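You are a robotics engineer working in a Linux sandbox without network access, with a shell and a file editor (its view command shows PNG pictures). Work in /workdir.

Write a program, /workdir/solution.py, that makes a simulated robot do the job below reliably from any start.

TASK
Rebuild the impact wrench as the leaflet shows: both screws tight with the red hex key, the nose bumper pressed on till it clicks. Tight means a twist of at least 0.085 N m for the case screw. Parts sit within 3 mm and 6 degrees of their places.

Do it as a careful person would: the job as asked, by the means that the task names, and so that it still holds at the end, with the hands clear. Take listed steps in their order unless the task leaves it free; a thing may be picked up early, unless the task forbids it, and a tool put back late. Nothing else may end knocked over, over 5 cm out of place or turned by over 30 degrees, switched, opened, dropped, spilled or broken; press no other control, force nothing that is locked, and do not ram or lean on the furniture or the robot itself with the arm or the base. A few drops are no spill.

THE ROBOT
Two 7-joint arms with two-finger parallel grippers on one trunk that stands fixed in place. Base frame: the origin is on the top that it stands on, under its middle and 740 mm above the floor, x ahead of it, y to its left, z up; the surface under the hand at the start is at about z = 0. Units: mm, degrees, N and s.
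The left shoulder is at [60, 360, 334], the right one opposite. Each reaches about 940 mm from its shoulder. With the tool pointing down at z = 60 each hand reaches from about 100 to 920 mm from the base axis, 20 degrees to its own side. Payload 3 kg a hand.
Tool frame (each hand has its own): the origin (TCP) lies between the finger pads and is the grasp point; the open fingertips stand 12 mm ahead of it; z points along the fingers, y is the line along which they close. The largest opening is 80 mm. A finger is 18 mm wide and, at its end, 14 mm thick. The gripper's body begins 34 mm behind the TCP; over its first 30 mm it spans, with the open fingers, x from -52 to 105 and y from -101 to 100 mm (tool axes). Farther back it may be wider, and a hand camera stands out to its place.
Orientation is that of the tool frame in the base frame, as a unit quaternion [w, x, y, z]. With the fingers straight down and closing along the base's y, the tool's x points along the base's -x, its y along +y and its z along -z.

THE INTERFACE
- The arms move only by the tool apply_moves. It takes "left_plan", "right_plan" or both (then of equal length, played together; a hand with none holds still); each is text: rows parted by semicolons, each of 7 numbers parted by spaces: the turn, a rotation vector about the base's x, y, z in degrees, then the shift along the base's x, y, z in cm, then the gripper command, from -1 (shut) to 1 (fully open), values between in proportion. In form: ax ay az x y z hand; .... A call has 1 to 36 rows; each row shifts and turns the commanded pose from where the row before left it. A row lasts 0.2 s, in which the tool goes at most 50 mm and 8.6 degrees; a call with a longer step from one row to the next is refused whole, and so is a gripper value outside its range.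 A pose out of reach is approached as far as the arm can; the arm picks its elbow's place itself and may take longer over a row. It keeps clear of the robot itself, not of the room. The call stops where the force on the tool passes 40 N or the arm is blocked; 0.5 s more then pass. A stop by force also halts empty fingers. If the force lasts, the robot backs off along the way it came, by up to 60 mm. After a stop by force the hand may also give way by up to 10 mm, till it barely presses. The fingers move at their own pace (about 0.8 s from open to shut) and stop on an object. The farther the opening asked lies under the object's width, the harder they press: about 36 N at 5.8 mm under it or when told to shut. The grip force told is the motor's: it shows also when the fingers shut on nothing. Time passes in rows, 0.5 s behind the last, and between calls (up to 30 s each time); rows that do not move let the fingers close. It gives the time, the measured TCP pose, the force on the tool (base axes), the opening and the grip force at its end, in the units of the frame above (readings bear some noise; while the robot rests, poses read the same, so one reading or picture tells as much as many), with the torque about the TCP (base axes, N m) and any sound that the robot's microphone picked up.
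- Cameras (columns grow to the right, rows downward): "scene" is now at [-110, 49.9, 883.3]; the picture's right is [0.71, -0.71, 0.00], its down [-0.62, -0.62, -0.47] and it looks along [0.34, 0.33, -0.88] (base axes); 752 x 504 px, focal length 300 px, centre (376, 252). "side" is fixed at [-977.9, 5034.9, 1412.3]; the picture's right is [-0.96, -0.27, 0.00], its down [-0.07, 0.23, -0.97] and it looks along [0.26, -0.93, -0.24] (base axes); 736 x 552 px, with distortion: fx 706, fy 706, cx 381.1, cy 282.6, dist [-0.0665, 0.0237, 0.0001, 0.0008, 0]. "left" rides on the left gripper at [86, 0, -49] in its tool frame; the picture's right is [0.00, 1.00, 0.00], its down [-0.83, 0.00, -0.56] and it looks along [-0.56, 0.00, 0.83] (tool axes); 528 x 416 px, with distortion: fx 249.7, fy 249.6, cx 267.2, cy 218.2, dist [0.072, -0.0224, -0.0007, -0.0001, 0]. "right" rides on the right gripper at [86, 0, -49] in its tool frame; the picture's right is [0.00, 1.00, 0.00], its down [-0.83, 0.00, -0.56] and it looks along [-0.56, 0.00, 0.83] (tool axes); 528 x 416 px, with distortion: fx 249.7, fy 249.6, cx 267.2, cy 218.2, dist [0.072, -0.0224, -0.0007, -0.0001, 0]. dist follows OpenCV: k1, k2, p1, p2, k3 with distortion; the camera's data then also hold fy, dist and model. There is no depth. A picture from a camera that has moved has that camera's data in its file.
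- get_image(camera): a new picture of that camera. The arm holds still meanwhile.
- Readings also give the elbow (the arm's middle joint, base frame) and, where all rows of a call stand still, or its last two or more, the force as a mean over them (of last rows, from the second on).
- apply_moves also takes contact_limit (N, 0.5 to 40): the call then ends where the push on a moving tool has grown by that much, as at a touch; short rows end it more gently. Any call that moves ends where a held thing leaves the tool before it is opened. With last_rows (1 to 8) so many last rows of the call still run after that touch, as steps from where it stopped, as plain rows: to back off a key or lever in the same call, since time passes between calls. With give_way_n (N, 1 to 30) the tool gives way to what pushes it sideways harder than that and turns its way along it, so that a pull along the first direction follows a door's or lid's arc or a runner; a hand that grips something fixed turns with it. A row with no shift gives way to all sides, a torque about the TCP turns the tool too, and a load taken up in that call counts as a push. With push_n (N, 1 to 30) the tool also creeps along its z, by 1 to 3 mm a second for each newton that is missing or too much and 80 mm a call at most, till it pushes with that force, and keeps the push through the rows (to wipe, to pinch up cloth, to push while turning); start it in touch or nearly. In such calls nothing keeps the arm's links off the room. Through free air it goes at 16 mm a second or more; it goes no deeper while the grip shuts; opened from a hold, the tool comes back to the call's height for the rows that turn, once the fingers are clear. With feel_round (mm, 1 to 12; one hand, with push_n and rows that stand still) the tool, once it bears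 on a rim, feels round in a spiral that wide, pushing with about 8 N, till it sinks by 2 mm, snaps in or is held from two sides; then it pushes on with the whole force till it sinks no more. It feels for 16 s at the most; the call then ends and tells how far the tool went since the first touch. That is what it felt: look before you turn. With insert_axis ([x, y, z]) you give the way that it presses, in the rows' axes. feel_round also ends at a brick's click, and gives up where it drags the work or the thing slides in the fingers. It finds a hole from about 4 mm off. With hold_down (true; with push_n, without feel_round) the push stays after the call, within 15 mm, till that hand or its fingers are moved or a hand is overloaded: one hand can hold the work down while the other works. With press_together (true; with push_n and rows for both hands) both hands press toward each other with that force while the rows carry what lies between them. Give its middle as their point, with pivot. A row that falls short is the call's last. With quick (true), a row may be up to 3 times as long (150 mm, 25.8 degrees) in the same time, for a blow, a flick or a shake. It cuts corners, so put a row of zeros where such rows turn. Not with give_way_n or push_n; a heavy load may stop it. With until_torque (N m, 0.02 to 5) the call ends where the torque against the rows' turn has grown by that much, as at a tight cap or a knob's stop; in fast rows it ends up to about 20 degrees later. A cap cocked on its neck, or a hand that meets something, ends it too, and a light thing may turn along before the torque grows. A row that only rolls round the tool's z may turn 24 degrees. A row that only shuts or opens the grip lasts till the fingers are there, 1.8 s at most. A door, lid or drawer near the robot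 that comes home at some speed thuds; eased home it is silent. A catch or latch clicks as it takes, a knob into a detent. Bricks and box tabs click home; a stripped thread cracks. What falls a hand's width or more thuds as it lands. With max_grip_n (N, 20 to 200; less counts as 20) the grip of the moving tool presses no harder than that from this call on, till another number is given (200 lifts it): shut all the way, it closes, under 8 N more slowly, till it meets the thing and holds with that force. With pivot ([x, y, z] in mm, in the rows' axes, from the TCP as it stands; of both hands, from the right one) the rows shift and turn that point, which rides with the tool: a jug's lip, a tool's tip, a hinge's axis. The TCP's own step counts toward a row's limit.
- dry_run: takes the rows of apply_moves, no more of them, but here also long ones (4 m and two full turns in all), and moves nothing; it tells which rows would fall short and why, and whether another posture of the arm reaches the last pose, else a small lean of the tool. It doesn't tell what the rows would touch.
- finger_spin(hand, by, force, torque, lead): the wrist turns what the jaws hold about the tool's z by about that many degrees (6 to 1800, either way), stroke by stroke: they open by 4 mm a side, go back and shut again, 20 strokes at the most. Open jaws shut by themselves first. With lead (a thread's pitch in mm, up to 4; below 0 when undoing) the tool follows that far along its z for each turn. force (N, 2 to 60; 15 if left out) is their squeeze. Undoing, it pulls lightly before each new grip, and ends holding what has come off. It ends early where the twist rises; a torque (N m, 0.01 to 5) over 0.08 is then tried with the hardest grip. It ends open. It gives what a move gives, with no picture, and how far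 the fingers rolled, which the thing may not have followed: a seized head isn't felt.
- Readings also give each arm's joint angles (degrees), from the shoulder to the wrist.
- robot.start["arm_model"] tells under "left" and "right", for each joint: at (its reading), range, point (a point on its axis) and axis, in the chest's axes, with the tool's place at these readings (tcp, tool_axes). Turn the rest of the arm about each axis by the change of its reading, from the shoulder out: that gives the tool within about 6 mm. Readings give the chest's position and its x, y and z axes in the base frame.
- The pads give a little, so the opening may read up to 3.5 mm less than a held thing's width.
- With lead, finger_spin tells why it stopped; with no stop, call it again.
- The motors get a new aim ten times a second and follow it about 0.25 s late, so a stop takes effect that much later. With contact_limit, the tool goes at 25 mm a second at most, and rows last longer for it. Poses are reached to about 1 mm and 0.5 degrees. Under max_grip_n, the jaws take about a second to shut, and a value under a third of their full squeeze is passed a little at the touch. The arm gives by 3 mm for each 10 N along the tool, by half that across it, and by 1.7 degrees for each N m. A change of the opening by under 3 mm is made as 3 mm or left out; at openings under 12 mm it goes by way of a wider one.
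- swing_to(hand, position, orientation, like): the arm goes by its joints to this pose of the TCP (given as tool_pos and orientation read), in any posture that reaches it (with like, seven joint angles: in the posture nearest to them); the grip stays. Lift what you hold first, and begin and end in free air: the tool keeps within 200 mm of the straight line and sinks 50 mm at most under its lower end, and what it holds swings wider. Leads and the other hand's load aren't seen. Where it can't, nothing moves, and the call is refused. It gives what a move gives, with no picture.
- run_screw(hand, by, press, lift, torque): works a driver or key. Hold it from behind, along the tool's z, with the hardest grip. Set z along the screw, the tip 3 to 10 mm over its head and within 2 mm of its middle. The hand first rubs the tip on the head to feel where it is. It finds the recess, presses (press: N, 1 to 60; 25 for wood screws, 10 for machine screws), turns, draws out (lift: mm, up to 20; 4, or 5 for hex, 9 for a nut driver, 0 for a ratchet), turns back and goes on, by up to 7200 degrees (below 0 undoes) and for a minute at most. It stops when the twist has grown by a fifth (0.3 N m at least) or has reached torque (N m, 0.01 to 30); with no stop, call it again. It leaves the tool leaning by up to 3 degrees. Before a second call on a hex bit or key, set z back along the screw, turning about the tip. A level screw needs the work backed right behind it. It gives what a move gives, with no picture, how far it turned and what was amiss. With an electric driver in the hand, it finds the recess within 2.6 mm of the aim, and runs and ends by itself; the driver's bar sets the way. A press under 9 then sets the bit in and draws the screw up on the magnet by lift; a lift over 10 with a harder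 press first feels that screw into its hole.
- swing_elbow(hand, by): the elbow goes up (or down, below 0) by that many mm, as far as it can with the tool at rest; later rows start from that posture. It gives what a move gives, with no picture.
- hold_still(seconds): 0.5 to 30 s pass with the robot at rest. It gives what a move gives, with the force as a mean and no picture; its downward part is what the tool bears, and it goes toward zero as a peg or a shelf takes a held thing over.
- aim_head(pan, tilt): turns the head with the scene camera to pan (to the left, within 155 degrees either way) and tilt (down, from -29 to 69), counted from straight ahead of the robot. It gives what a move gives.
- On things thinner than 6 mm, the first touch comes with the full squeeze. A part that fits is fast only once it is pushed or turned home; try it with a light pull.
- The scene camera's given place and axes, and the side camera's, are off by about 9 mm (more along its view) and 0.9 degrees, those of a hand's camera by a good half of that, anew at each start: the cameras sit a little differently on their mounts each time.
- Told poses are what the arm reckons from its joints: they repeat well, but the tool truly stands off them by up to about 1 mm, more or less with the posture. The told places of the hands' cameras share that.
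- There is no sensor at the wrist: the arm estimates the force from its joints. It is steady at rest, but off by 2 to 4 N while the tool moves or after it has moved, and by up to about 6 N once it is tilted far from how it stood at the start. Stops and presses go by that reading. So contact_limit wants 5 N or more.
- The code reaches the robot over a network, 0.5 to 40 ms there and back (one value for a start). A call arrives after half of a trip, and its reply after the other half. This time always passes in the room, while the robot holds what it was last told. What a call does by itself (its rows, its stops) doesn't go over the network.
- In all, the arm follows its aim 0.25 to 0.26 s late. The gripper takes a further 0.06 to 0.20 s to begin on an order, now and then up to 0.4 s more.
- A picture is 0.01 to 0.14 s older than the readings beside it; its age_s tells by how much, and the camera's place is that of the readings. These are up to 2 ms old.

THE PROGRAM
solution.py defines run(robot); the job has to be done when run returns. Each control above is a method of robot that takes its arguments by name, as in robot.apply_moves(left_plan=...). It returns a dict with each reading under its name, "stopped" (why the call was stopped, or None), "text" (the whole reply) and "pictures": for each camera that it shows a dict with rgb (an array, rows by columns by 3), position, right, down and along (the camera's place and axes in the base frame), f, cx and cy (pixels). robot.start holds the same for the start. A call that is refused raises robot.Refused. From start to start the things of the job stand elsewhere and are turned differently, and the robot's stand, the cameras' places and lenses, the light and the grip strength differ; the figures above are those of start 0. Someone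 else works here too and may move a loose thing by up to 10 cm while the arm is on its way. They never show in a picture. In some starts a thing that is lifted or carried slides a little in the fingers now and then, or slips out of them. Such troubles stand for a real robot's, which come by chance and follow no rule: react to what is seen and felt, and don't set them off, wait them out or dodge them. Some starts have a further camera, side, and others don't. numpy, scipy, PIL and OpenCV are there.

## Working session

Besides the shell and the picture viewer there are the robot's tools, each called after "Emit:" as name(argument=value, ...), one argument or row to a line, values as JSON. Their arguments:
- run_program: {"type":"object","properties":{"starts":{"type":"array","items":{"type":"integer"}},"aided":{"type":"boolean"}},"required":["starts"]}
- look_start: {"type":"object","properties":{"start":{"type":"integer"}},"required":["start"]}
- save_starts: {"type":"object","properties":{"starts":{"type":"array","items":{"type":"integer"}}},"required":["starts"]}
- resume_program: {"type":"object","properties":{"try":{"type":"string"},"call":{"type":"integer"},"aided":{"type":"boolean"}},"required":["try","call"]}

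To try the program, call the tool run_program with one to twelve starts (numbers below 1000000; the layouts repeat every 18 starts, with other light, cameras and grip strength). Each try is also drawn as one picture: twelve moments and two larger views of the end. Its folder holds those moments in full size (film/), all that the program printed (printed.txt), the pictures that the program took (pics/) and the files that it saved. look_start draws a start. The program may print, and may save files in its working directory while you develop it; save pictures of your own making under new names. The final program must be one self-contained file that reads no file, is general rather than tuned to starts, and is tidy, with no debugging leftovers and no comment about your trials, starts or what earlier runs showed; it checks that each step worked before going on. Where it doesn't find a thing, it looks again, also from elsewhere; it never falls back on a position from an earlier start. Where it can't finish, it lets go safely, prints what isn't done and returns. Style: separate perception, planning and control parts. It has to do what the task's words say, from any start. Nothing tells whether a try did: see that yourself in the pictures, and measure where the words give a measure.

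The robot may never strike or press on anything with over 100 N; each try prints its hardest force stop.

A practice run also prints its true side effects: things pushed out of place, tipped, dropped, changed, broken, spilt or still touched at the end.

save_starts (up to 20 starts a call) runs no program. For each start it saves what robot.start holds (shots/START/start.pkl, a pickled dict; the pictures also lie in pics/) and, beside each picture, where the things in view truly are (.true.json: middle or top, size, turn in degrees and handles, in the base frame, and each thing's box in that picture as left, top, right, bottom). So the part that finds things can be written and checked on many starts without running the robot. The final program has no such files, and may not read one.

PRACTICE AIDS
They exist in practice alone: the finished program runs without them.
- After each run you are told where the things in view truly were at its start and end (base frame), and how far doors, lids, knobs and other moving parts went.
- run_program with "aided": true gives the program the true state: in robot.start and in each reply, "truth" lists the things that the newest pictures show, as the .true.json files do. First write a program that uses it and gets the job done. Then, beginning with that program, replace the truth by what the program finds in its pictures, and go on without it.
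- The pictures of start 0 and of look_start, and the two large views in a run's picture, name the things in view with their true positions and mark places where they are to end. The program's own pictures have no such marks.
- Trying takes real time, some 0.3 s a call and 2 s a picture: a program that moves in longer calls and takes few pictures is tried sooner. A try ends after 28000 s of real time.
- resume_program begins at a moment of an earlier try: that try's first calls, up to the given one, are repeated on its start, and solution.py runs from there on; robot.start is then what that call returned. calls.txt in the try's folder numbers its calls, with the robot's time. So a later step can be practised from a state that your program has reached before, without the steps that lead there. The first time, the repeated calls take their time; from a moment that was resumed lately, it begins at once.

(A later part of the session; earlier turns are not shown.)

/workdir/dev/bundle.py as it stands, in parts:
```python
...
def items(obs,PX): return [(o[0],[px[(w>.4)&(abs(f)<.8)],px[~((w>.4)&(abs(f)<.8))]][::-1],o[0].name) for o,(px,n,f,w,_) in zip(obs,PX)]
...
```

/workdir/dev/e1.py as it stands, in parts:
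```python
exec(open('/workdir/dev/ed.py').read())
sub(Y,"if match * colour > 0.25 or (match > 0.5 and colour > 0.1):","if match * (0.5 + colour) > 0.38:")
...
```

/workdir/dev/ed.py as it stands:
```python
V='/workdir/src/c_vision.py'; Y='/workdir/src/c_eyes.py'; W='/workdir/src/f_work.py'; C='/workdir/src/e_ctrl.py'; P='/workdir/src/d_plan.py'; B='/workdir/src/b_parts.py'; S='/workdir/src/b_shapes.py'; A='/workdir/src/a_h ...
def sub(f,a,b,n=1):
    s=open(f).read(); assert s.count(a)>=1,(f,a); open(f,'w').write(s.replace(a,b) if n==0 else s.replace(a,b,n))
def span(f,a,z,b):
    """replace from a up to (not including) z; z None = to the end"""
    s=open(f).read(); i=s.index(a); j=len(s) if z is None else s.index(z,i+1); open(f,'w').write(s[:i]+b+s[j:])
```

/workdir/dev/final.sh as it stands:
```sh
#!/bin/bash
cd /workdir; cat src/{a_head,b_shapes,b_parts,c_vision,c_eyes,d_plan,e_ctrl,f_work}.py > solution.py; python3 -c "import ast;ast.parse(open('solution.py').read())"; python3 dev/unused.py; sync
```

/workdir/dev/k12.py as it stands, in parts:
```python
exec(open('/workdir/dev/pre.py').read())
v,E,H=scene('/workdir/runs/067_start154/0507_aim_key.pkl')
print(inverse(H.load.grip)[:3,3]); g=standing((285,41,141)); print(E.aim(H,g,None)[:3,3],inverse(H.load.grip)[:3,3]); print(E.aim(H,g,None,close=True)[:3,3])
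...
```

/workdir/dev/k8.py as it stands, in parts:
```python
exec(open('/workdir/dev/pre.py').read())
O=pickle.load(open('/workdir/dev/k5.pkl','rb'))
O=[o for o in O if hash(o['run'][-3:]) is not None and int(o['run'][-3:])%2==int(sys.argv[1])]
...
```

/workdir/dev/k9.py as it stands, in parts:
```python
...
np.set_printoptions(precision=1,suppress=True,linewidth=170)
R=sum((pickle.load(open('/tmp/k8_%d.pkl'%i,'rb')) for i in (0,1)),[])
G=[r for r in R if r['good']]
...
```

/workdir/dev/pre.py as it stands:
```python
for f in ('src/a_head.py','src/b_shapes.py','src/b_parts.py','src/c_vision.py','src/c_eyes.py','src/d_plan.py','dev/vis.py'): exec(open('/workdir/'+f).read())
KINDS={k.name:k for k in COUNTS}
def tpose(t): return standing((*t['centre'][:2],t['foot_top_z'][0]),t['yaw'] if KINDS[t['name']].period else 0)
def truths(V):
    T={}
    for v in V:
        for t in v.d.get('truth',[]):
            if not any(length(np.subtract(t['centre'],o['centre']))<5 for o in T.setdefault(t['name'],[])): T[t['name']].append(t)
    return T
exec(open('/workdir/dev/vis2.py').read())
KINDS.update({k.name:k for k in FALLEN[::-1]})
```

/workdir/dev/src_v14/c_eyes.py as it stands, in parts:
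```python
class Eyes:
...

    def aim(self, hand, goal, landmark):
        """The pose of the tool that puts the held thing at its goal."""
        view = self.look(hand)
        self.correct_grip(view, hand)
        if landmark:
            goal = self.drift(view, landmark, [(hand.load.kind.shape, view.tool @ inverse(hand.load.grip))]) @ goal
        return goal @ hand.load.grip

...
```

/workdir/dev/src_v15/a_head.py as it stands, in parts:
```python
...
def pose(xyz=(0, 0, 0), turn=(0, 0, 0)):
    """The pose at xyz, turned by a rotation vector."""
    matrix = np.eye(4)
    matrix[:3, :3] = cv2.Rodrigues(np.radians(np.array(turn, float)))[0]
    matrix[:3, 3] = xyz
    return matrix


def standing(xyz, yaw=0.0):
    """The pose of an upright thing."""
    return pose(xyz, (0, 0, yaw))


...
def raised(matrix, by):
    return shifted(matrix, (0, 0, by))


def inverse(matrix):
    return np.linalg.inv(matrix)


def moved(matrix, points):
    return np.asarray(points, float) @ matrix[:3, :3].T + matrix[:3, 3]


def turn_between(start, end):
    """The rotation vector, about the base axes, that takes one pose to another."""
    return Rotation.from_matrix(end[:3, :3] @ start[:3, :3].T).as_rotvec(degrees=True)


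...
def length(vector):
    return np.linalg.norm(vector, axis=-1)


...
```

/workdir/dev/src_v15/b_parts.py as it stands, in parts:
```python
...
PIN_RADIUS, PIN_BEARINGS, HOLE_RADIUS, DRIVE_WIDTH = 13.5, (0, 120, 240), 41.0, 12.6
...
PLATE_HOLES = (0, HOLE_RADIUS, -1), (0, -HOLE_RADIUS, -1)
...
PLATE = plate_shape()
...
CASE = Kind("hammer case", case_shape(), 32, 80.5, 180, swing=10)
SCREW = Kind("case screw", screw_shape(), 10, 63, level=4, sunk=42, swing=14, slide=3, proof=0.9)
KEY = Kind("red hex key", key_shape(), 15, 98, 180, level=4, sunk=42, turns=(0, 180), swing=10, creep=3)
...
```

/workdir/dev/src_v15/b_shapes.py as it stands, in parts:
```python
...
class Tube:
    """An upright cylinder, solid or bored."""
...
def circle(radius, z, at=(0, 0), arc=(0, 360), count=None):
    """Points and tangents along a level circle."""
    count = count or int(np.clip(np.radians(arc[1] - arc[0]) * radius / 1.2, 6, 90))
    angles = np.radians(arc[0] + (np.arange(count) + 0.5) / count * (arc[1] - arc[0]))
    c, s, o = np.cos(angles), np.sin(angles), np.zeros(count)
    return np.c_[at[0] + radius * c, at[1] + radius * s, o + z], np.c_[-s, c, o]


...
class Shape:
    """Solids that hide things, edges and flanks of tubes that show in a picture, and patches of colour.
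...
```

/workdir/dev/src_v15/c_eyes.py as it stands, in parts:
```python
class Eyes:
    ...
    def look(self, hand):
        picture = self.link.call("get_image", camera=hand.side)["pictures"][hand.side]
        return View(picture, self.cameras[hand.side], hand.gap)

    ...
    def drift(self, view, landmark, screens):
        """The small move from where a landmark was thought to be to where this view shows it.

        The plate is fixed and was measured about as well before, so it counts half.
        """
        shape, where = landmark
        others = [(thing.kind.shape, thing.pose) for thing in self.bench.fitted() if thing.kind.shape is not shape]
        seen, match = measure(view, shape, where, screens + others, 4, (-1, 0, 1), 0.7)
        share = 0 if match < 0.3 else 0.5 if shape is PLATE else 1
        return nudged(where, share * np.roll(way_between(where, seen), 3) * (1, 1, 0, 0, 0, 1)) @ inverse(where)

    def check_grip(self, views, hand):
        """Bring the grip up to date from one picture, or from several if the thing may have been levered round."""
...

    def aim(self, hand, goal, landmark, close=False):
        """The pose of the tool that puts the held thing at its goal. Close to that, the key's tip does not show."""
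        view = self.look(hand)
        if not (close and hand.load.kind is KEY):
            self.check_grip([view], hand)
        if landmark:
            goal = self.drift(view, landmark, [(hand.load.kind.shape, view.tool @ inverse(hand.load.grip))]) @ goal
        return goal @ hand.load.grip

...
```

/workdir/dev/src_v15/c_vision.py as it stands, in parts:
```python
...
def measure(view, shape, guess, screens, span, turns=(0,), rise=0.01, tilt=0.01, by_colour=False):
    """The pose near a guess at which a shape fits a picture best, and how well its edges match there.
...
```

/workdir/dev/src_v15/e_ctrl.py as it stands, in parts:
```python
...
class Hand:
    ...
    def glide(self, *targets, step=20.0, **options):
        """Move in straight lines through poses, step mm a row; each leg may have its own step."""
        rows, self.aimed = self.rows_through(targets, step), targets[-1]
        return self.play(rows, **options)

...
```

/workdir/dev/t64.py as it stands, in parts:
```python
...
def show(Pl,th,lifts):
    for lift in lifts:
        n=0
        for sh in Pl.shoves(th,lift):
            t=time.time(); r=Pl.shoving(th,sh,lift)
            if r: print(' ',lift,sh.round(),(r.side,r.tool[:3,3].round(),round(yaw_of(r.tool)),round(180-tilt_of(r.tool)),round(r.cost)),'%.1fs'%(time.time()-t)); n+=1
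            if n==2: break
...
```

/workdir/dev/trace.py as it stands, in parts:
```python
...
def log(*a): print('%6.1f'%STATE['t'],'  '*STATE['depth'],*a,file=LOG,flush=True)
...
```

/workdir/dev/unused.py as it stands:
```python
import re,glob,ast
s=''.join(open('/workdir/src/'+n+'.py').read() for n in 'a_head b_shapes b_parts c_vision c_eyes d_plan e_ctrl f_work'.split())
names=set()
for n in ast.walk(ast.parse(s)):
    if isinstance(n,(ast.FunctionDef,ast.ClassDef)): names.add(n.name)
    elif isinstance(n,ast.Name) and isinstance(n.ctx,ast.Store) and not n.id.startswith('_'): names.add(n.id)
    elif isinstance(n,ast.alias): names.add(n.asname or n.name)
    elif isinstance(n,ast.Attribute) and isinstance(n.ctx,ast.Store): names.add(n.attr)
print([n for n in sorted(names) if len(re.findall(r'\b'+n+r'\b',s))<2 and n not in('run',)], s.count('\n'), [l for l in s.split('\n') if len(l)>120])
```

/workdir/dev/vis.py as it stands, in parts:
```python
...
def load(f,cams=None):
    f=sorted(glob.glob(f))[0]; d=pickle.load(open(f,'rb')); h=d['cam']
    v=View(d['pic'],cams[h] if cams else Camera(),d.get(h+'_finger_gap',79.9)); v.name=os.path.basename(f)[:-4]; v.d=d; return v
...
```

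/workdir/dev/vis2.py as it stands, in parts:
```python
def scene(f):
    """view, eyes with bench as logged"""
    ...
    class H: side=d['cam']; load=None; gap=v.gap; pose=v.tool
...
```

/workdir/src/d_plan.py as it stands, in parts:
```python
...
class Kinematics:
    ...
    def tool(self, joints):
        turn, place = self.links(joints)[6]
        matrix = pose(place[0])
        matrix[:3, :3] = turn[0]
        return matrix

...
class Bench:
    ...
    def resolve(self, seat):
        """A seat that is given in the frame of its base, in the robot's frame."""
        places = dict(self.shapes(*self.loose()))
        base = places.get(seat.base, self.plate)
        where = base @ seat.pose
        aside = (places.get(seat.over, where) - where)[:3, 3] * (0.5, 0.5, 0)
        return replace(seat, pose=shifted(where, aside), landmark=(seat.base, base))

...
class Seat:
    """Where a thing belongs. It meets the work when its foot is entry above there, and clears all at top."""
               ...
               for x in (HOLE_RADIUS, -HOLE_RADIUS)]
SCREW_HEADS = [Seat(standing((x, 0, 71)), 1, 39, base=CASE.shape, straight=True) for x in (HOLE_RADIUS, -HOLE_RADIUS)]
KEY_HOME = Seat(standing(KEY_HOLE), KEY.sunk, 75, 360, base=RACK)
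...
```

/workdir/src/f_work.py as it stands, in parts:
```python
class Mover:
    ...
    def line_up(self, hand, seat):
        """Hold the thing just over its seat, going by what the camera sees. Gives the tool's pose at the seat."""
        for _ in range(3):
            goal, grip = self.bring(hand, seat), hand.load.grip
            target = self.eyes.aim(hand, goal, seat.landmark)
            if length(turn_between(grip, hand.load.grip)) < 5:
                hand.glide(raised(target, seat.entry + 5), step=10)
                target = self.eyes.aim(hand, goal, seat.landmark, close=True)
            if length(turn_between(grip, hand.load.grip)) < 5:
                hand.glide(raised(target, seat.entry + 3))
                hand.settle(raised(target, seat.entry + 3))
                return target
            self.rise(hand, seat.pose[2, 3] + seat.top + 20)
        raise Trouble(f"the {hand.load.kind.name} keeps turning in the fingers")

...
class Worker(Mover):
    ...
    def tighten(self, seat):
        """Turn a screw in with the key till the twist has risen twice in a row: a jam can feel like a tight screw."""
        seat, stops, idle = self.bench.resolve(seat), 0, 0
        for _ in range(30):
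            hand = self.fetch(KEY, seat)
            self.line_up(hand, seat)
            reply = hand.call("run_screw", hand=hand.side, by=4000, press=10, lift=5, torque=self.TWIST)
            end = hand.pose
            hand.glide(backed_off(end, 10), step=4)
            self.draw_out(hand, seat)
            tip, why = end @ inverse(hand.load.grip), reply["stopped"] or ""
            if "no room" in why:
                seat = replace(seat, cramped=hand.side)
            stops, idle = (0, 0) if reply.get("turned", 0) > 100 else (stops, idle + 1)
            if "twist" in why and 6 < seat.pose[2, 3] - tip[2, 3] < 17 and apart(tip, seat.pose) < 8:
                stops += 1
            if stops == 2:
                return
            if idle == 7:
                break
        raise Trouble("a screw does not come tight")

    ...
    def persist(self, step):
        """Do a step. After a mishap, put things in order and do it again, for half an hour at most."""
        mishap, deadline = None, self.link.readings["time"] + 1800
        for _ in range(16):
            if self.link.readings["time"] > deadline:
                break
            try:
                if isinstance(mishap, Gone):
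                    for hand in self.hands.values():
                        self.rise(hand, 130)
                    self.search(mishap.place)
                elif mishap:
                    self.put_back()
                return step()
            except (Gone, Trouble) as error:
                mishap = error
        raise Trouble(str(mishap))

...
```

View /workdir/m.png

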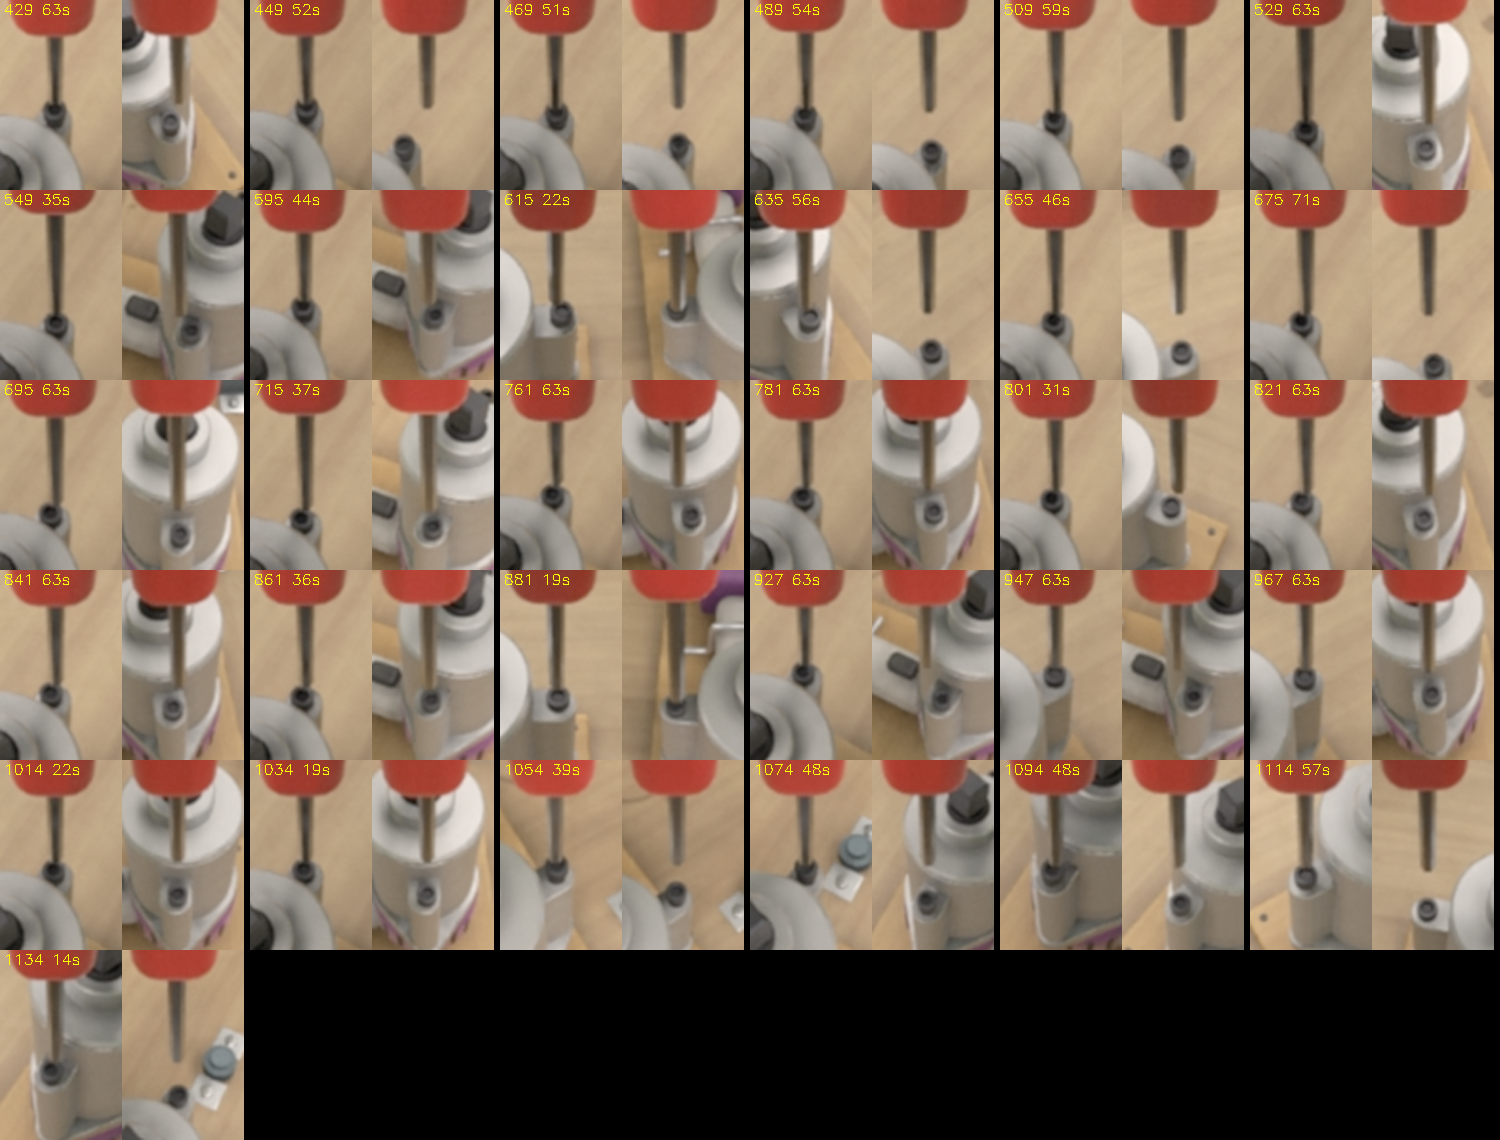

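```bash
cd /workdir; grep -n "def screw_shape" -A9 src/b_parts.py; grep -n "^class Seat" -A32 src/d_plan.py | cut -d- -f2-; grep -n "def resolve" -A22 src/d_plan.py | cut -d- -f2-; grep -n "def screens" -A10 src/d_plan.py | cut -d- -f2-; grep -B12 -m1 "run_s" runs/067_start156/log.txt | cut -c1-200
```

```text
76:def screw_shape():
77-    edges = [circle(4.65, 71.8), circle(4.7, 65.9), circle(2.75, 71.9), circle(2.6, 0.2)]
78-    patch = Patch(BLACK, np.r_[lattice([0], [0], [69, 62, 55]), rings((2.5, 70), count=4)], rings((10, 70)))
79-    return Shape([Tube(4.9, 66, 71.8), Tube(2.9, 0, 66)], edges, [Tube(4.8, 66.5, 71.3), Tube(2.9, 1, 65)], [patch])
80-
81-
82-def key_shape():
83-    edges = [line((-33, y, 114.2), (33, y, 114.2), 20) for y in (7.05, -7.05)] + [circle(2.6, 0.2, count=40)]
84-    edges += [line((x, -4, z), (x, 4, z), 20) for x in (37.4, -37.4) for z in (115.3, 100.2)]
85-    patch = Patch(RED, lattice([0, -16, 16, -32, 32], [-2, 2], [112]),
276:class Seat:
    """Where a thing belongs. It meets the work when its foot is entry above there, and clears all at top."""
    pose: np.ndarray
    entry: float
    top: float
    period: float = 0       # the turn after which the thing fits again; 0 if it fits at any turn
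    base: Shape = PLATE     # what the seat is on
    over: Shape = None      # a part with play that it has to slip over; it meets that half way
    drop: float = 0         # how far the thing sinks once it is let go
    ends: tuple = ()        # points of the plate; it is to end at the nearest, drawing its base along
    straight: bool = False  # whether the fingers have to point along the thing
    cramped: str = ""       # the side of an arm that has no room to work there
    landmark: tuple = None  # the shape and the pose of the base, once they are known

    @property
    def hovers(self):
        return self.top + 22, self.top + 10, max(self.entry + 10, self.top - 25)

    def admits(self, where):
        """Whether a thing at this pose is near enough to the seat's, and turned as it should be."""
        turn = wrapped(yaw_of(where) - yaw_of(self.pose), self.period) if self.period else 0
        return apart(where, self.pose) < 4 and abs(turn) < 4


def steps_through(stops, step):
    """Postures on the straight lines through these, at most step degrees apart."""
    legs = [np.linspace(a, b, int(np.abs(b - a).max() / step) + 2)[1:] for a, b in zip(stops, stops[1:])]
    return np.concatenate([stops[:1], *legs])


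class ArmPlanner:
    """Chooses postures and ways for one arm that keep clear of the room and of the robot."""

223:    def resolve(self, seat):
        """A seat that is given in the frame of its base, in the robot's frame."""
        places = dict(self.shapes(*self.loose()))
        base = places.get(seat.base, self.plate)
        where = base @ seat.pose
        aside = (places.get(seat.over, where) - where)[:3, 3] * (0.5, 0.5, 0)
        return replace(seat, pose=shifted(where, aside), landmark=(seat.base, base))

    def loose(self, kind=None):
        return [thing for thing in self.things if not thing.fitted and kind in (None, thing.kind.part)]

    def fitted(self):
        return [thing for thing in self.things if thing.fitted]

    def doubt(self, thing):
        self.things = [other for other in self.things if other is not thing]
        self.doubted.append(thing)

    def disturb(self, thing):
        """Forget where a thing is, as it is about to be pushed."""
        self.doubt(thing)
        self.carried.add(thing.kind.part)

259:    def screens(self, where, *without):
        """The shapes and poses of what may hide a place from a hand's camera."""
        return [(shape, at) for shape, at in self.shapes(*without)
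                if apart(at, where) < shape.reach + 90 and shape is not LEAFLET]

    def room(self, *without):
        """All that is in the way. Till the leaflet is found, the whole far side of the bench counts as taken.

        What the things that are left out stand on counts as a little lower, so that the fingers may come near to it.
        """
        feet = [thing.pose[2, 3] for thing in without if thing in self.things]
 550.2      #426 swing l <284.1 42.0 311.6 y120.5 t0.3> F [ 1.3 -2.3 -2.2] gap 15.0  dq1 
 550.2    < bring <283.5 42.0 141.0 y-59.5 t0.0>
 550.2    > aim left <283.5 42.0 141.0 y-59.5 t0.0> [shape <283.9 1.0 70.0 y90.5 t0.0>]
 550.2      grip m0.64 [-0.2 -0.5  0.8 -0.2 -1.3 -0.4] 
 550.2      measure hammer case m0.56 [-0.1 -0.1 -0.6  0.   0.  -0.2] 
 550.2    < aim <283.5 41.9 251.6 y120.0 t1.1>
 552.1    #429 apply l <283.9 42.3 258.1 y120.1 t1.0> F [-0.9 -2.5  0.2] gap 15.0   
 552.1    > aim left <283.5 42.0 141.0 y-59.5 t0.0> [shape <283.9 1.0 70.0 y90.5 t0.0>]
 552.1      grip m0.59 [-0.1 -0.5  0.9 -0.2 -1.1 -0.5] 
 552.1      measure hammer case m0.62 [ 0.4  0.2 -0.7  0.   0.  -0.3] 
 552.1    < aim <284.0 42.2 251.7 y119.8 t0.9>
 553.1    #431 apply l <284.0 42.0 255.6 y119.5 t1.1> F [ 1.8 -0.6 -3.2] gap 15.0   
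 619.0    #432 run_s l <283.0 44.2 252.9 y121.2 t1.8> F [-0.7 -0.4 -2.4] gap 15.0 {'by': 4000, 'press': 10, 'lift': 5, 'torque': 0.15}  turned: 111.0
```

```bash
cd /workdir; cat > dev/k14.py <<'E'
exec(open('/workdir/dev/pre.py').read())
import re
O=pickle.load(open('/workdir/dev/k5.pkl','rb'))
K={(r['run'],r['n']):r for i in (0,1) for r in pickle.load(open('/tmp/k8_%d.pkl'%i,'rb'))}
HEAD=Shape([Tube(4.9,-5.8,0)],[circle(4.65,0),circle(2.75,0.1)],[Tube(4.8,-5.3,-0.5)])
res=[]; LOG={}
for o in O[int(sys.argv[1])::2]:
    run=os.path.dirname(o['hv'][0]); L=LOG.setdefault(run,open(run+'/log.txt').read())
    i=L.index('#%d run_s'%o['n']); m=re.findall(r'#\d+ apply \w <(\S+) (\S+) (\S+) ',L[i-900:i])[-1]
    k=K[o['run'],o['n']]; v,E,H=scene(o['hv'][1]); vh=scene(o['hv'][0])[0]
    T=v.tool.copy(); T[:3,3]=[float(x) for x in m]
    tip=moved(T,k['t1']); sc=o['sc']
    plate=min(moved(E.bench.plate,PLATE_HOLES),key=lambda p:length(p[:2]-sc[:2]))
    case=[t for t in E.bench.things if t.kind is CASE][0]
    ear=min(moved(case.pose,[(41,0,0),(-41,0,0)]),key=lambda p:length(p[:2]-sc[:2]))
    heads=[]
    for w in (vh,v):
        key=w.tool@inverse(H.load.grip); key[:3,3]=moved(w.tool,k['t1'])
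        hs=[]
        for z in (136,138.5,141):
            g=standing((*plate[:2],z)); p,mm=measure(w,HEAD,g,[(CASE.shape,case.pose),(KEY.shape,key)],3.2); hs.append(np.r_[p[:3,3],mm])
        heads.append(hs)
    res.append(dict(run=o['run'],n=o['n'],T=T,tip=tip,sc=sc,plate=plate,ear=ear,heads=np.array(heads),why=o['why'],turned=o['turned'],good=o['good'],endtip=moved(o['end'],k['t2']),t1=k['t1'],hv=o['hv']))
pickle.dump(res,open('/tmp/k14_%s.pkl'%sys.argv[1],'wb'))
E
time (python3 dev/k14.py 0 & python3 dev/k14.py 1; wait)
cat > dev/k15.py <<'E'
import pickle,numpy as np
np.set_printoptions(precision=2,suppress=True,linewidth=170)
R=sorted(sum((pickle.load(open('/tmp/k14_%d.pkl'%i,'rb')) for i in (0,1)),[]),key=lambda r:(r['run'],r['n']))
R=[r for r in R if abs(r['t1'][0])<9 and np.linalg.norm(r['tip'][:2]-r['sc'][:2])<5]
fail=np.array([not r['good'] and r['turned']<50 for r in R]); print(len(R),fail.mean())
def loc(r,p): return (r['T'][:3,:3].T@np.r_[r['tip'][:2]-p[:2],0])[:2]
def auc(d): 
    a,b=d[fail],d[~fail]; return (a[:,None]>b).mean()
C={'true':lambda r:r['sc'],'plate':lambda r:r['plate'],'ear':lambda r:r['ear'],'hov':lambda r:r['heads'][0,1],'close':lambda r:r['heads'][1,1],'hov136':lambda r:r['heads'][0,0],'close136':lambda r:r['heads'][1,0],'close141':lambda r:r['heads'][1,2]}
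for k,f in C.items():
    D=np.array([loc(r,f(r)) for r in R]); d=np.linalg.norm(D,axis=1)
    print('%-9s'%k,'mean',D.mean(0),'std',D.std(0),'auc %.2f x %.2f y %.2f'%(auc(d),auc(abs(D[:,0])),auc(abs(D[:,1]))),'fail by dist',[(int(m.sum()),round(float(fail[m].mean()),2)) for a,b in ((0,1),(1,1.5),(1.5,2),(2,2.5),(2.5,3),(3,9)) for m in [(d>=a)&(d<b)] if m.any()])
print('match',np.percentile([r['heads'][0,1,3] for r in R],[2,10,50]),np.percentile([r['heads'][1,1,3] for r in R],[2,10,50]))
G=[r for r in R if r['good']]
for k,f in C.items():
    D=np.array([r['endtip'][:2]-f(r)[:2] for r in G]); print(k,'endtip',np.median(D,0),np.median(np.linalg.norm(D,axis=1)).round(2))
print('tip z',np.percentile([r['tip'][2] for r in R],[5,50,95]))
E
python3 dev/k15.py
```

```text
301 0.24584717607973422
true      mean [ 0.97 -0.17] std [1.35 1.14] auc 0.58 x 0.58 y 0.53 fail by dist [(66, 0.18), (70, 0.21), (73, 0.22), (42, 0.31), (20, 0.3), (30, 0.4)]
plate     mean [ 1.12 -0.2 ] std [1.45 1.2 ] auc 0.55 x 0.57 y 0.51 fail by dist [(52, 0.23), (70, 0.2), (82, 0.24), (35, 0.23), (25, 0.32), (37, 0.32)]
ear       mean [24.27 13.92] std [113.68  72.19] auc 0.57 x 0.60 y 0.48 fail by dist [(62, 0.19), (73, 0.19), (50, 0.26), (33, 0.27), (23, 0.35), (47, 0.32)]
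hov       mean [ 0.05 -0.05] std [1.44 1.08] auc 0.62 x 0.60 y 0.53 fail by dist [(93, 0.17), (70, 0.23), (59, 0.27), (45, 0.27), (14, 0.36), (20, 0.45)]
close     mean [ 0.02 -0.26] std [1.89 1.12] auc 0.44 x 0.43 y 0.50 fail by dist [(63, 0.25), (64, 0.34), (42, 0.26), (51, 0.24), (31, 0.13), (50, 0.18)]
hov136    mean [ 0.9  -0.05] std [1.54 1.1 ] auc 0.65 x 0.63 y 0.52 fail by dist [(72, 0.14), (60, 0.18), (56, 0.23), (38, 0.29), (35, 0.34), (40, 0.42)]
close136  mean [ 0.75 -0.29] std [2.02 1.14] auc 0.47 x 0.45 y 0.50 fail by dist [(49, 0.27), (61, 0.28), (51, 0.25), (34, 0.26), (39, 0.21), (67, 0.21)]
close141  mean [-0.62 -0.3 ] std [1.97 1.17] auc 0.51 x 0.54 y 0.51 fail by dist [(50, 0.2), (60, 0.25), (42, 0.33), (48, 0.21), (41, 0.29), (60, 0.22)]
match [0.43 0.48 0.57] [0.36 0.42 0.58]
true endtip [-0.28  0.46] 0.77
plate endtip [-0.    0.29] 0.72
ear endtip [-0.11  0.31] 1.24
hov endtip [-0.7  0.7] 1.63
close endtip [-0.43  0.7 ] 1.83
hov136 endtip [-0.33  0.11] 1.13
close136 endtip [-0.05 -0.07] 1.6
close141 endtip [-0.76  1.31] 2.52
tip z [144.01 145.   146.6 ]
real	0m15.641s
user	0m30.000s
sys	0m0.676s
```

```bash
cd /workdir; cat >> dev/k15.py <<'E'
K={(r['run'],r['n']):r for i in (0,1) for r in pickle.load(open('/tmp/k8_%d.pkl'%i,'rb'))}
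for r in R: r['goal']=r['T'][:3,:3]@K[r['run'],r['n']]['est']+r['T'][:3,3]
def mix(**w): return lambda r:sum(v*{'g':r['goal'],'p':r['plate'],'h':r['heads'][0,0,:3],'m':r['heads'][0,1,:3]}[k] for k,v in w.items())
print()
for w in (dict(g=1),dict(p=1),dict(h=1),dict(g=.5,p=.5),dict(h=.5,p=.5),dict(m=.5,p=.5),dict(g=.33,p=.34,h=.33)):
    f=mix(**w); D=np.array([loc(r,f(r)) for r in R]); d=np.linalg.norm(D,axis=1); E=np.array([r['endtip'][:2]-f(r)[:2] for r in G])
    Eb=np.array([r['T'][:3,:3].T@np.r_[e,0] for r,e in zip(G,E)])
    print(w,'auc %.2f'%auc(d),'endtip err',np.percentile(np.linalg.norm(E,axis=1),[50,75,90]),'in aim frame',np.median(Eb,0)[:2])
f=mix(g=.33,p=.34,h=.33); D=np.array([loc(r,f(r)) for r in R])
for ax in (0,1):
    print([(a,int(m.sum()),round(float(fail[m].mean()),2)) for a,b in zip((-9,-2,-1,0,1,2,3),(-2,-1,0,1,2,3,9)) for m in [(D[:,ax]>=a)&(D[:,ax]<b)] if m.any()])
import collections
yaw=np.array([np.degrees(np.arctan2(-r['T'][0,1],r['T'][1,1])) for r in R]); side=np.array([np.sign(r['sc'][1]-round(r['sc'][1]/50)*50) for r in R])
print([(y,int(m.sum()),round(float(fail[m].mean()),2)) for y in range(-180,181,30) for m in [abs(yaw-y)<15] if m.any()])
print(collections.Counter((r['why'][4:30],r['good']) for r in R))
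prev=np.r_[False,fail[:-1]]; print('after fail',fail[prev].mean(),'after ok',fail[~prev].mean())
for y in (120,): m=abs(yaw-y)<15; print('120 after fail',fail[m&prev].mean(),(m&prev).sum(),'other after fail',fail[~m&prev].mean(),(~m&prev).sum(),'other after ok',fail[~m&~prev].mean(),(~m&~prev).sum())
E
python3 dev/k15.py | tail -14
```

```text
{'g': 1} auc 0.63 endtip err [1.61 2.23 2.75] in aim frame [-0.87  0.03]
{'p': 1} auc 0.55 endtip err [0.72 1.2  1.77] in aim frame [-0.14 -0.08]
{'h': 1} auc 0.65 endtip err [1.13 1.83 2.63] in aim frame [-0.52  0.11]
{'g': 0.5, 'p': 0.5} auc 0.59 endtip err [1.07 1.64 2.37] in aim frame [-0.51 -0.06]
{'h': 0.5, 'p': 0.5} auc 0.61 endtip err [0.88 1.27 2.15] in aim frame [-0.35 -0.01]
{'m': 0.5, 'p': 0.5} auc 0.61 endtip err [1.08 1.51 2.13] in aim frame [-0.76 -0.02]
{'g': 0.33, 'p': 0.34, 'h': 0.33} auc 0.64 endtip err [0.97 1.4  2.17] in aim frame [-0.46 -0.03]
[(-9, 4, 0.0), (-2, 10, 0.1), (-1, 29, 0.31), (0, 114, 0.15), (1, 114, 0.25), (2, 23, 0.7), (3, 7, 0.43)]
[(-9, 1, 0.0), (-2, 22, 0.23), (-1, 154, 0.23), (0, 105, 0.29), (1, 16, 0.19), (2, 2, 0.5), (3, 1, 0.0)]
[(-180, 13, 0.54), (-150, 8, 0.38), (-120, 7, 0.14), (-90, 30, 0.13), (-60, 6, 0.33), (-30, 5, 0.0), (0, 12, 0.0), (30, 2, 0.5), (60, 4, 0.0), (90, 10, 0.6), (120, 172, 0.2), (150, 24, 0.46), (180, 8, 0.5)]
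Counter({('', True): 124, ('twist has grown', np.True_): 81, ('bit has found no recess', False): 54, ('bit has slid off the head', False): 13, ('', False): 12, ('twist has grown', np.False_): 8, ('work gives way under the p', False): 3, ('force on the tool passed i', False): 2, ('bit has left its recess', False): 2, ('ouch within 4 cm', False): 1, ('urns freely and follows no', False): 1})
after fail 0.3918918918918919 after ok 0.19823788546255505
120 after fail 0.43478260869565216 23 other after fail 0.37254901960784315 51 other after ok 0.2564102564102564 78
```

```bash
cd /workdir; python3 - <<'E'
exec(open('/workdir/dev/ed.py').read())
sub(Y,'''        The plate is fixed and was measured about as well before, so it counts half.''','''        The plate and the screws in its holes are fixed and were measured about as well before, so they count half.''')
sub(Y,'''0.5 if shape is PLATE else 1''','''0.5 if shape in (PLATE, SCREW.shape) else 1''')
sub(Y,'''    def aim(self, hand, goal, landmark, close=False):
        """The pose of the tool that puts the held thing at its goal. Close to that, the key's tip does not show."""
        view = self.look(hand)
        if not (close and hand.load.kind is KEY):
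            self.check_grip([view], hand)
''','''    def aim(self, hand, goal, landmark):
        """The pose of the tool that puts the held thing at its goal."""
        view = self.look(hand)
        self.check_grip([view], hand)
''')
sub(W,'''        """Hold the thing just over its seat, going by what the camera sees. Gives the tool's pose at the seat."""
''','''        """Hold the thing just over its seat, going by what the camera sees. Gives the tool's pose at the seat.

        It looks a second time from close by, but not with the key, whose tip would then hide its seat.
        """
''')
sub(W,'''            if length(turn_between(grip, hand.load.grip)) < 5:
                hand.glide(raised(target, seat.entry + 5), step=10)
                target = self.eyes.aim(hand, goal, seat.landmark, close=True)
            if length(turn_between(grip, hand.load.grip)) < 5:
''','''            if length(turn_between(grip, hand.load.grip)) < 5:
                hand.glide(raised(target, seat.entry + 5), step=10)
                if hand.load.kind is not KEY:
                    target = self.eyes.aim(hand, goal, seat.landmark)
            if length(turn_between(grip, hand.load.grip)) < 5:
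''')
sub(W,'''        seat, stops, idle = self.bench.resolve(seat), 0, 0
''','''        seat, stops, idle = self.bench.resolve(seat), 0, 0
        seat = replace(seat, landmark=(SCREW.shape, raised(seat.pose, -5 - SCREW.height)))
''')
sub(P,'''SCREW_HEADS = [Seat(standing((x, 0, 71)), 1, 39, base=CASE.shape, straight=True) for x in (HOLE_RADIUS, -HOLE_RADIUS)]''','''SCREW_HEADS = [Seat(raised(standing(hole), 71), 1, 39, straight=True) for hole in PLATE_HOLES]''')
sub(W,'for half an hour at most','for an hour at most'); sub(W,'["time"] + 1800','["time"] + 3600')
E
grep -n "PLATE_HOLES" src/*.py
cat > dev/k16.py <<'E'
exec(open('/workdir/dev/pre.py').read())
R=pickle.load(open('/tmp/k14_%s.pkl'%sys.argv[1],'rb'))
for r in R:
    v,E,H=scene(r['hv'][0]); seats=[E.bench.resolve(s) for s in SCREW_HEADS]; s=min(seats,key=lambda s:length(s.pose[:2,3]-r['sc'][:2]))
    lm=(SCREW.shape,raised(s.pose,-5-SCREW.height)); key=v.tool@inverse(H.load.grip); key[:3,3]=moved(v.tool,r['t1'])
    r['new']=(E.drift(v,lm,[(KEY.shape,key)])@s.pose)[:3,3]; r['seat']=s.pose[:3,3]
pickle.dump(R,open('/tmp/k14_%s.pkl'%sys.argv[1],'wb'))
E
(python3 dev/k16.py 0 & python3 dev/k16.py 1; wait)
cat >> dev/k15.py <<'E'
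f=lambda r:r['new']; D=np.array([loc(r,f(r)) for r in R]); d=np.linalg.norm(D,axis=1); E=np.array([r['endtip'][:2]-f(r)[:2] for r in G])
Eb=np.array([r['T'][:3,:3].T@np.r_[e,0] for r,e in zip(G,E)])
print('NEW auc %.2f'%auc(d),'endtip err',np.percentile(np.linalg.norm(E,axis=1),[50,75,90]),'in aim frame',np.median(Eb,0)[:2],'shift',np.percentile([np.linalg.norm(r['new']-r['seat']) for r in R],[5,50,90,100]),'z',np.percentile([r['new'][2] for r in R],[0,100]))
print([(int(m.sum()),round(float(fail[m].mean()),2)) for a,b in ((0,1),(1,1.5),(1.5,2),(2,2.5),(2.5,3),(3,9)) for m in [(d>=a)&(d<b)] if m.any()])
E
python3 dev/k15.py | tail -2
python3 - <<'E'
import glob,re,numpy as np
D=[]
for f in glob.glob('/workdir/runs/0[56][457]_*/log.txt'):
    L=open(f).read()
    if '> return_key' not in L: continue
    L=L[L.index('> return_key'):]; m=re.findall(r'measure fixture m(\S+) \[ *(\S+) +(\S+) ',L[:L.index('> press_b')] if '> press_b' in L else L)
    if len(m)>=2: D.append([float(x) for x in m[0]+m[1]])
D=np.array(D); print(len(D),'hover-close',np.percentile(np.linalg.norm(D[:,1:3]-D[:,4:6],axis=1),[50,90,100]),'match',D[:,0].min(),D[:,3].min())
E
```

```text
src/b_parts.py:22:PLATE_HOLES = (0, HOLE_RADIUS, -1), (0, -HOLE_RADIUS, -1)
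src/d_plan.py:812:SCREW_SEATS = [Seat(standing((x, 0, 5.5)), 54, 105, base=CASE.shape, drop=6.5, ends=PLATE_HOLES)
src/d_plan.py:814:SCREW_HEADS = [Seat(raised(standing(hole), 71), 1, 39, straight=True) for hole in PLATE_HOLES]
NEW auc 0.60 endtip err [0.84 1.3  2.33] in aim frame [-0.16 -0.01] shift [0.12 0.6  1.28 3.37] z [140. 140.]
[(49, 0.14), (69, 0.22), (70, 0.24), (47, 0.19), (37, 0.38), (29, 0.41)]
21 hover-close [0.36055513 0.60827625 0.70710678] match 0.63 0.63
```

```bash
cd /workdir; python3 - <<'E'
exec(open('/workdir/dev/ed.py').read())
sub(P,'raised(standing(hole), 71)','raised(standing(hole), 72)')
E
grep -n "close=" src/*.py; bash dev/final.sh; rm -rf dev/src_v16; cp -r src dev/src_v16; diff runs/068_start158/solution.py solution.py; python3 - <<'E'
import os; os.chdir('/workdir')
exec(open('dev/pre.py').read())
v,E,H=scene('/workdir/runs/067_start154/0507_aim_key.pkl')
for s in SCREW_HEADS:
    s=E.bench.resolve(s); s=replace(s,landmark=(SCREW.shape,raised(s.pose,-5-SCREW.height))); print(s.pose[:3,3],s.landmark[1][:3,3],E.aim(H,s.pose,s.landmark)[:3,3])
E
```

```text
['__post_init__'] 2714 []
1103c1103
<         The plate is fixed and was measured about as well before, so it counts half.
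---
>         The plate and the screws in its holes are fixed and were measured about as well before, so they count half.
1108c1108
<         share = 0 if match < 0.3 else 0.5 if shape is PLATE else 1
---
>         share = 0 if match < 0.3 else 0.5 if shape in (PLATE, SCREW.shape) else 1
1122,1123c1122,1123
<     def aim(self, hand, goal, landmark, close=False):
<         """The pose of the tool that puts the held thing at its goal. Close to that, the key's tip does not show."""
---
>     def aim(self, hand, goal, landmark):
>         """The pose of the tool that puts the held thing at its goal."""
1125,1126c1125
<         if not (close and hand.load.kind is KEY):
<             self.check_grip([view], hand)
---
>         self.check_grip([view], hand)
1966c1965
< SCREW_HEADS = [Seat(standing((x, 0, 71)), 1, 39, base=CASE.shape, straight=True) for x in (HOLE_RADIUS, -HOLE_RADIUS)]
---
> SCREW_HEADS = [Seat(raised(standing(hole), 72), 1, 39, straight=True) for hole in PLATE_HOLES]
2278c2277,2280
<         """Hold the thing just over its seat, going by what the camera sees. Gives the tool's pose at the seat."""
---
>         """Hold the thing just over its seat, going by what the camera sees. Gives the tool's pose at the seat.
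> 
>         It looks a second time from close by, but not with the key, whose tip would then hide its seat.
>         """
2284c2286,2287
<                 target = self.eyes.aim(hand, goal, seat.landmark, close=True)
---
>                 if hand.load.kind is not KEY:
>                     target = self.eyes.aim(hand, goal, seat.landmark)
2604a2608
>         seat = replace(seat, landmark=(SCREW.shape, raised(seat.pose, -5 - SCREW.height)))
2665,2666c2669,2670
<         """Do a step. After a mishap, put things in order and do it again, for half an hour at most."""
<         mishap, deadline = None, self.link.readings["time"] + 1800
---
>         """Do a step. After a mishap, put things in order and do it again, for an hour at most."""
>         mishap, deadline = None, self.link.readings["time"] + 3600
[284.85 -58.59 141.  ] [284.85 -58.59  64.2 ] [287.12 -57.57 253.96]
[ 285.11 -140.59  141.  ] [ 285.11 -140.59   64.2 ] [ 287.49 -140.2   254.08]
```

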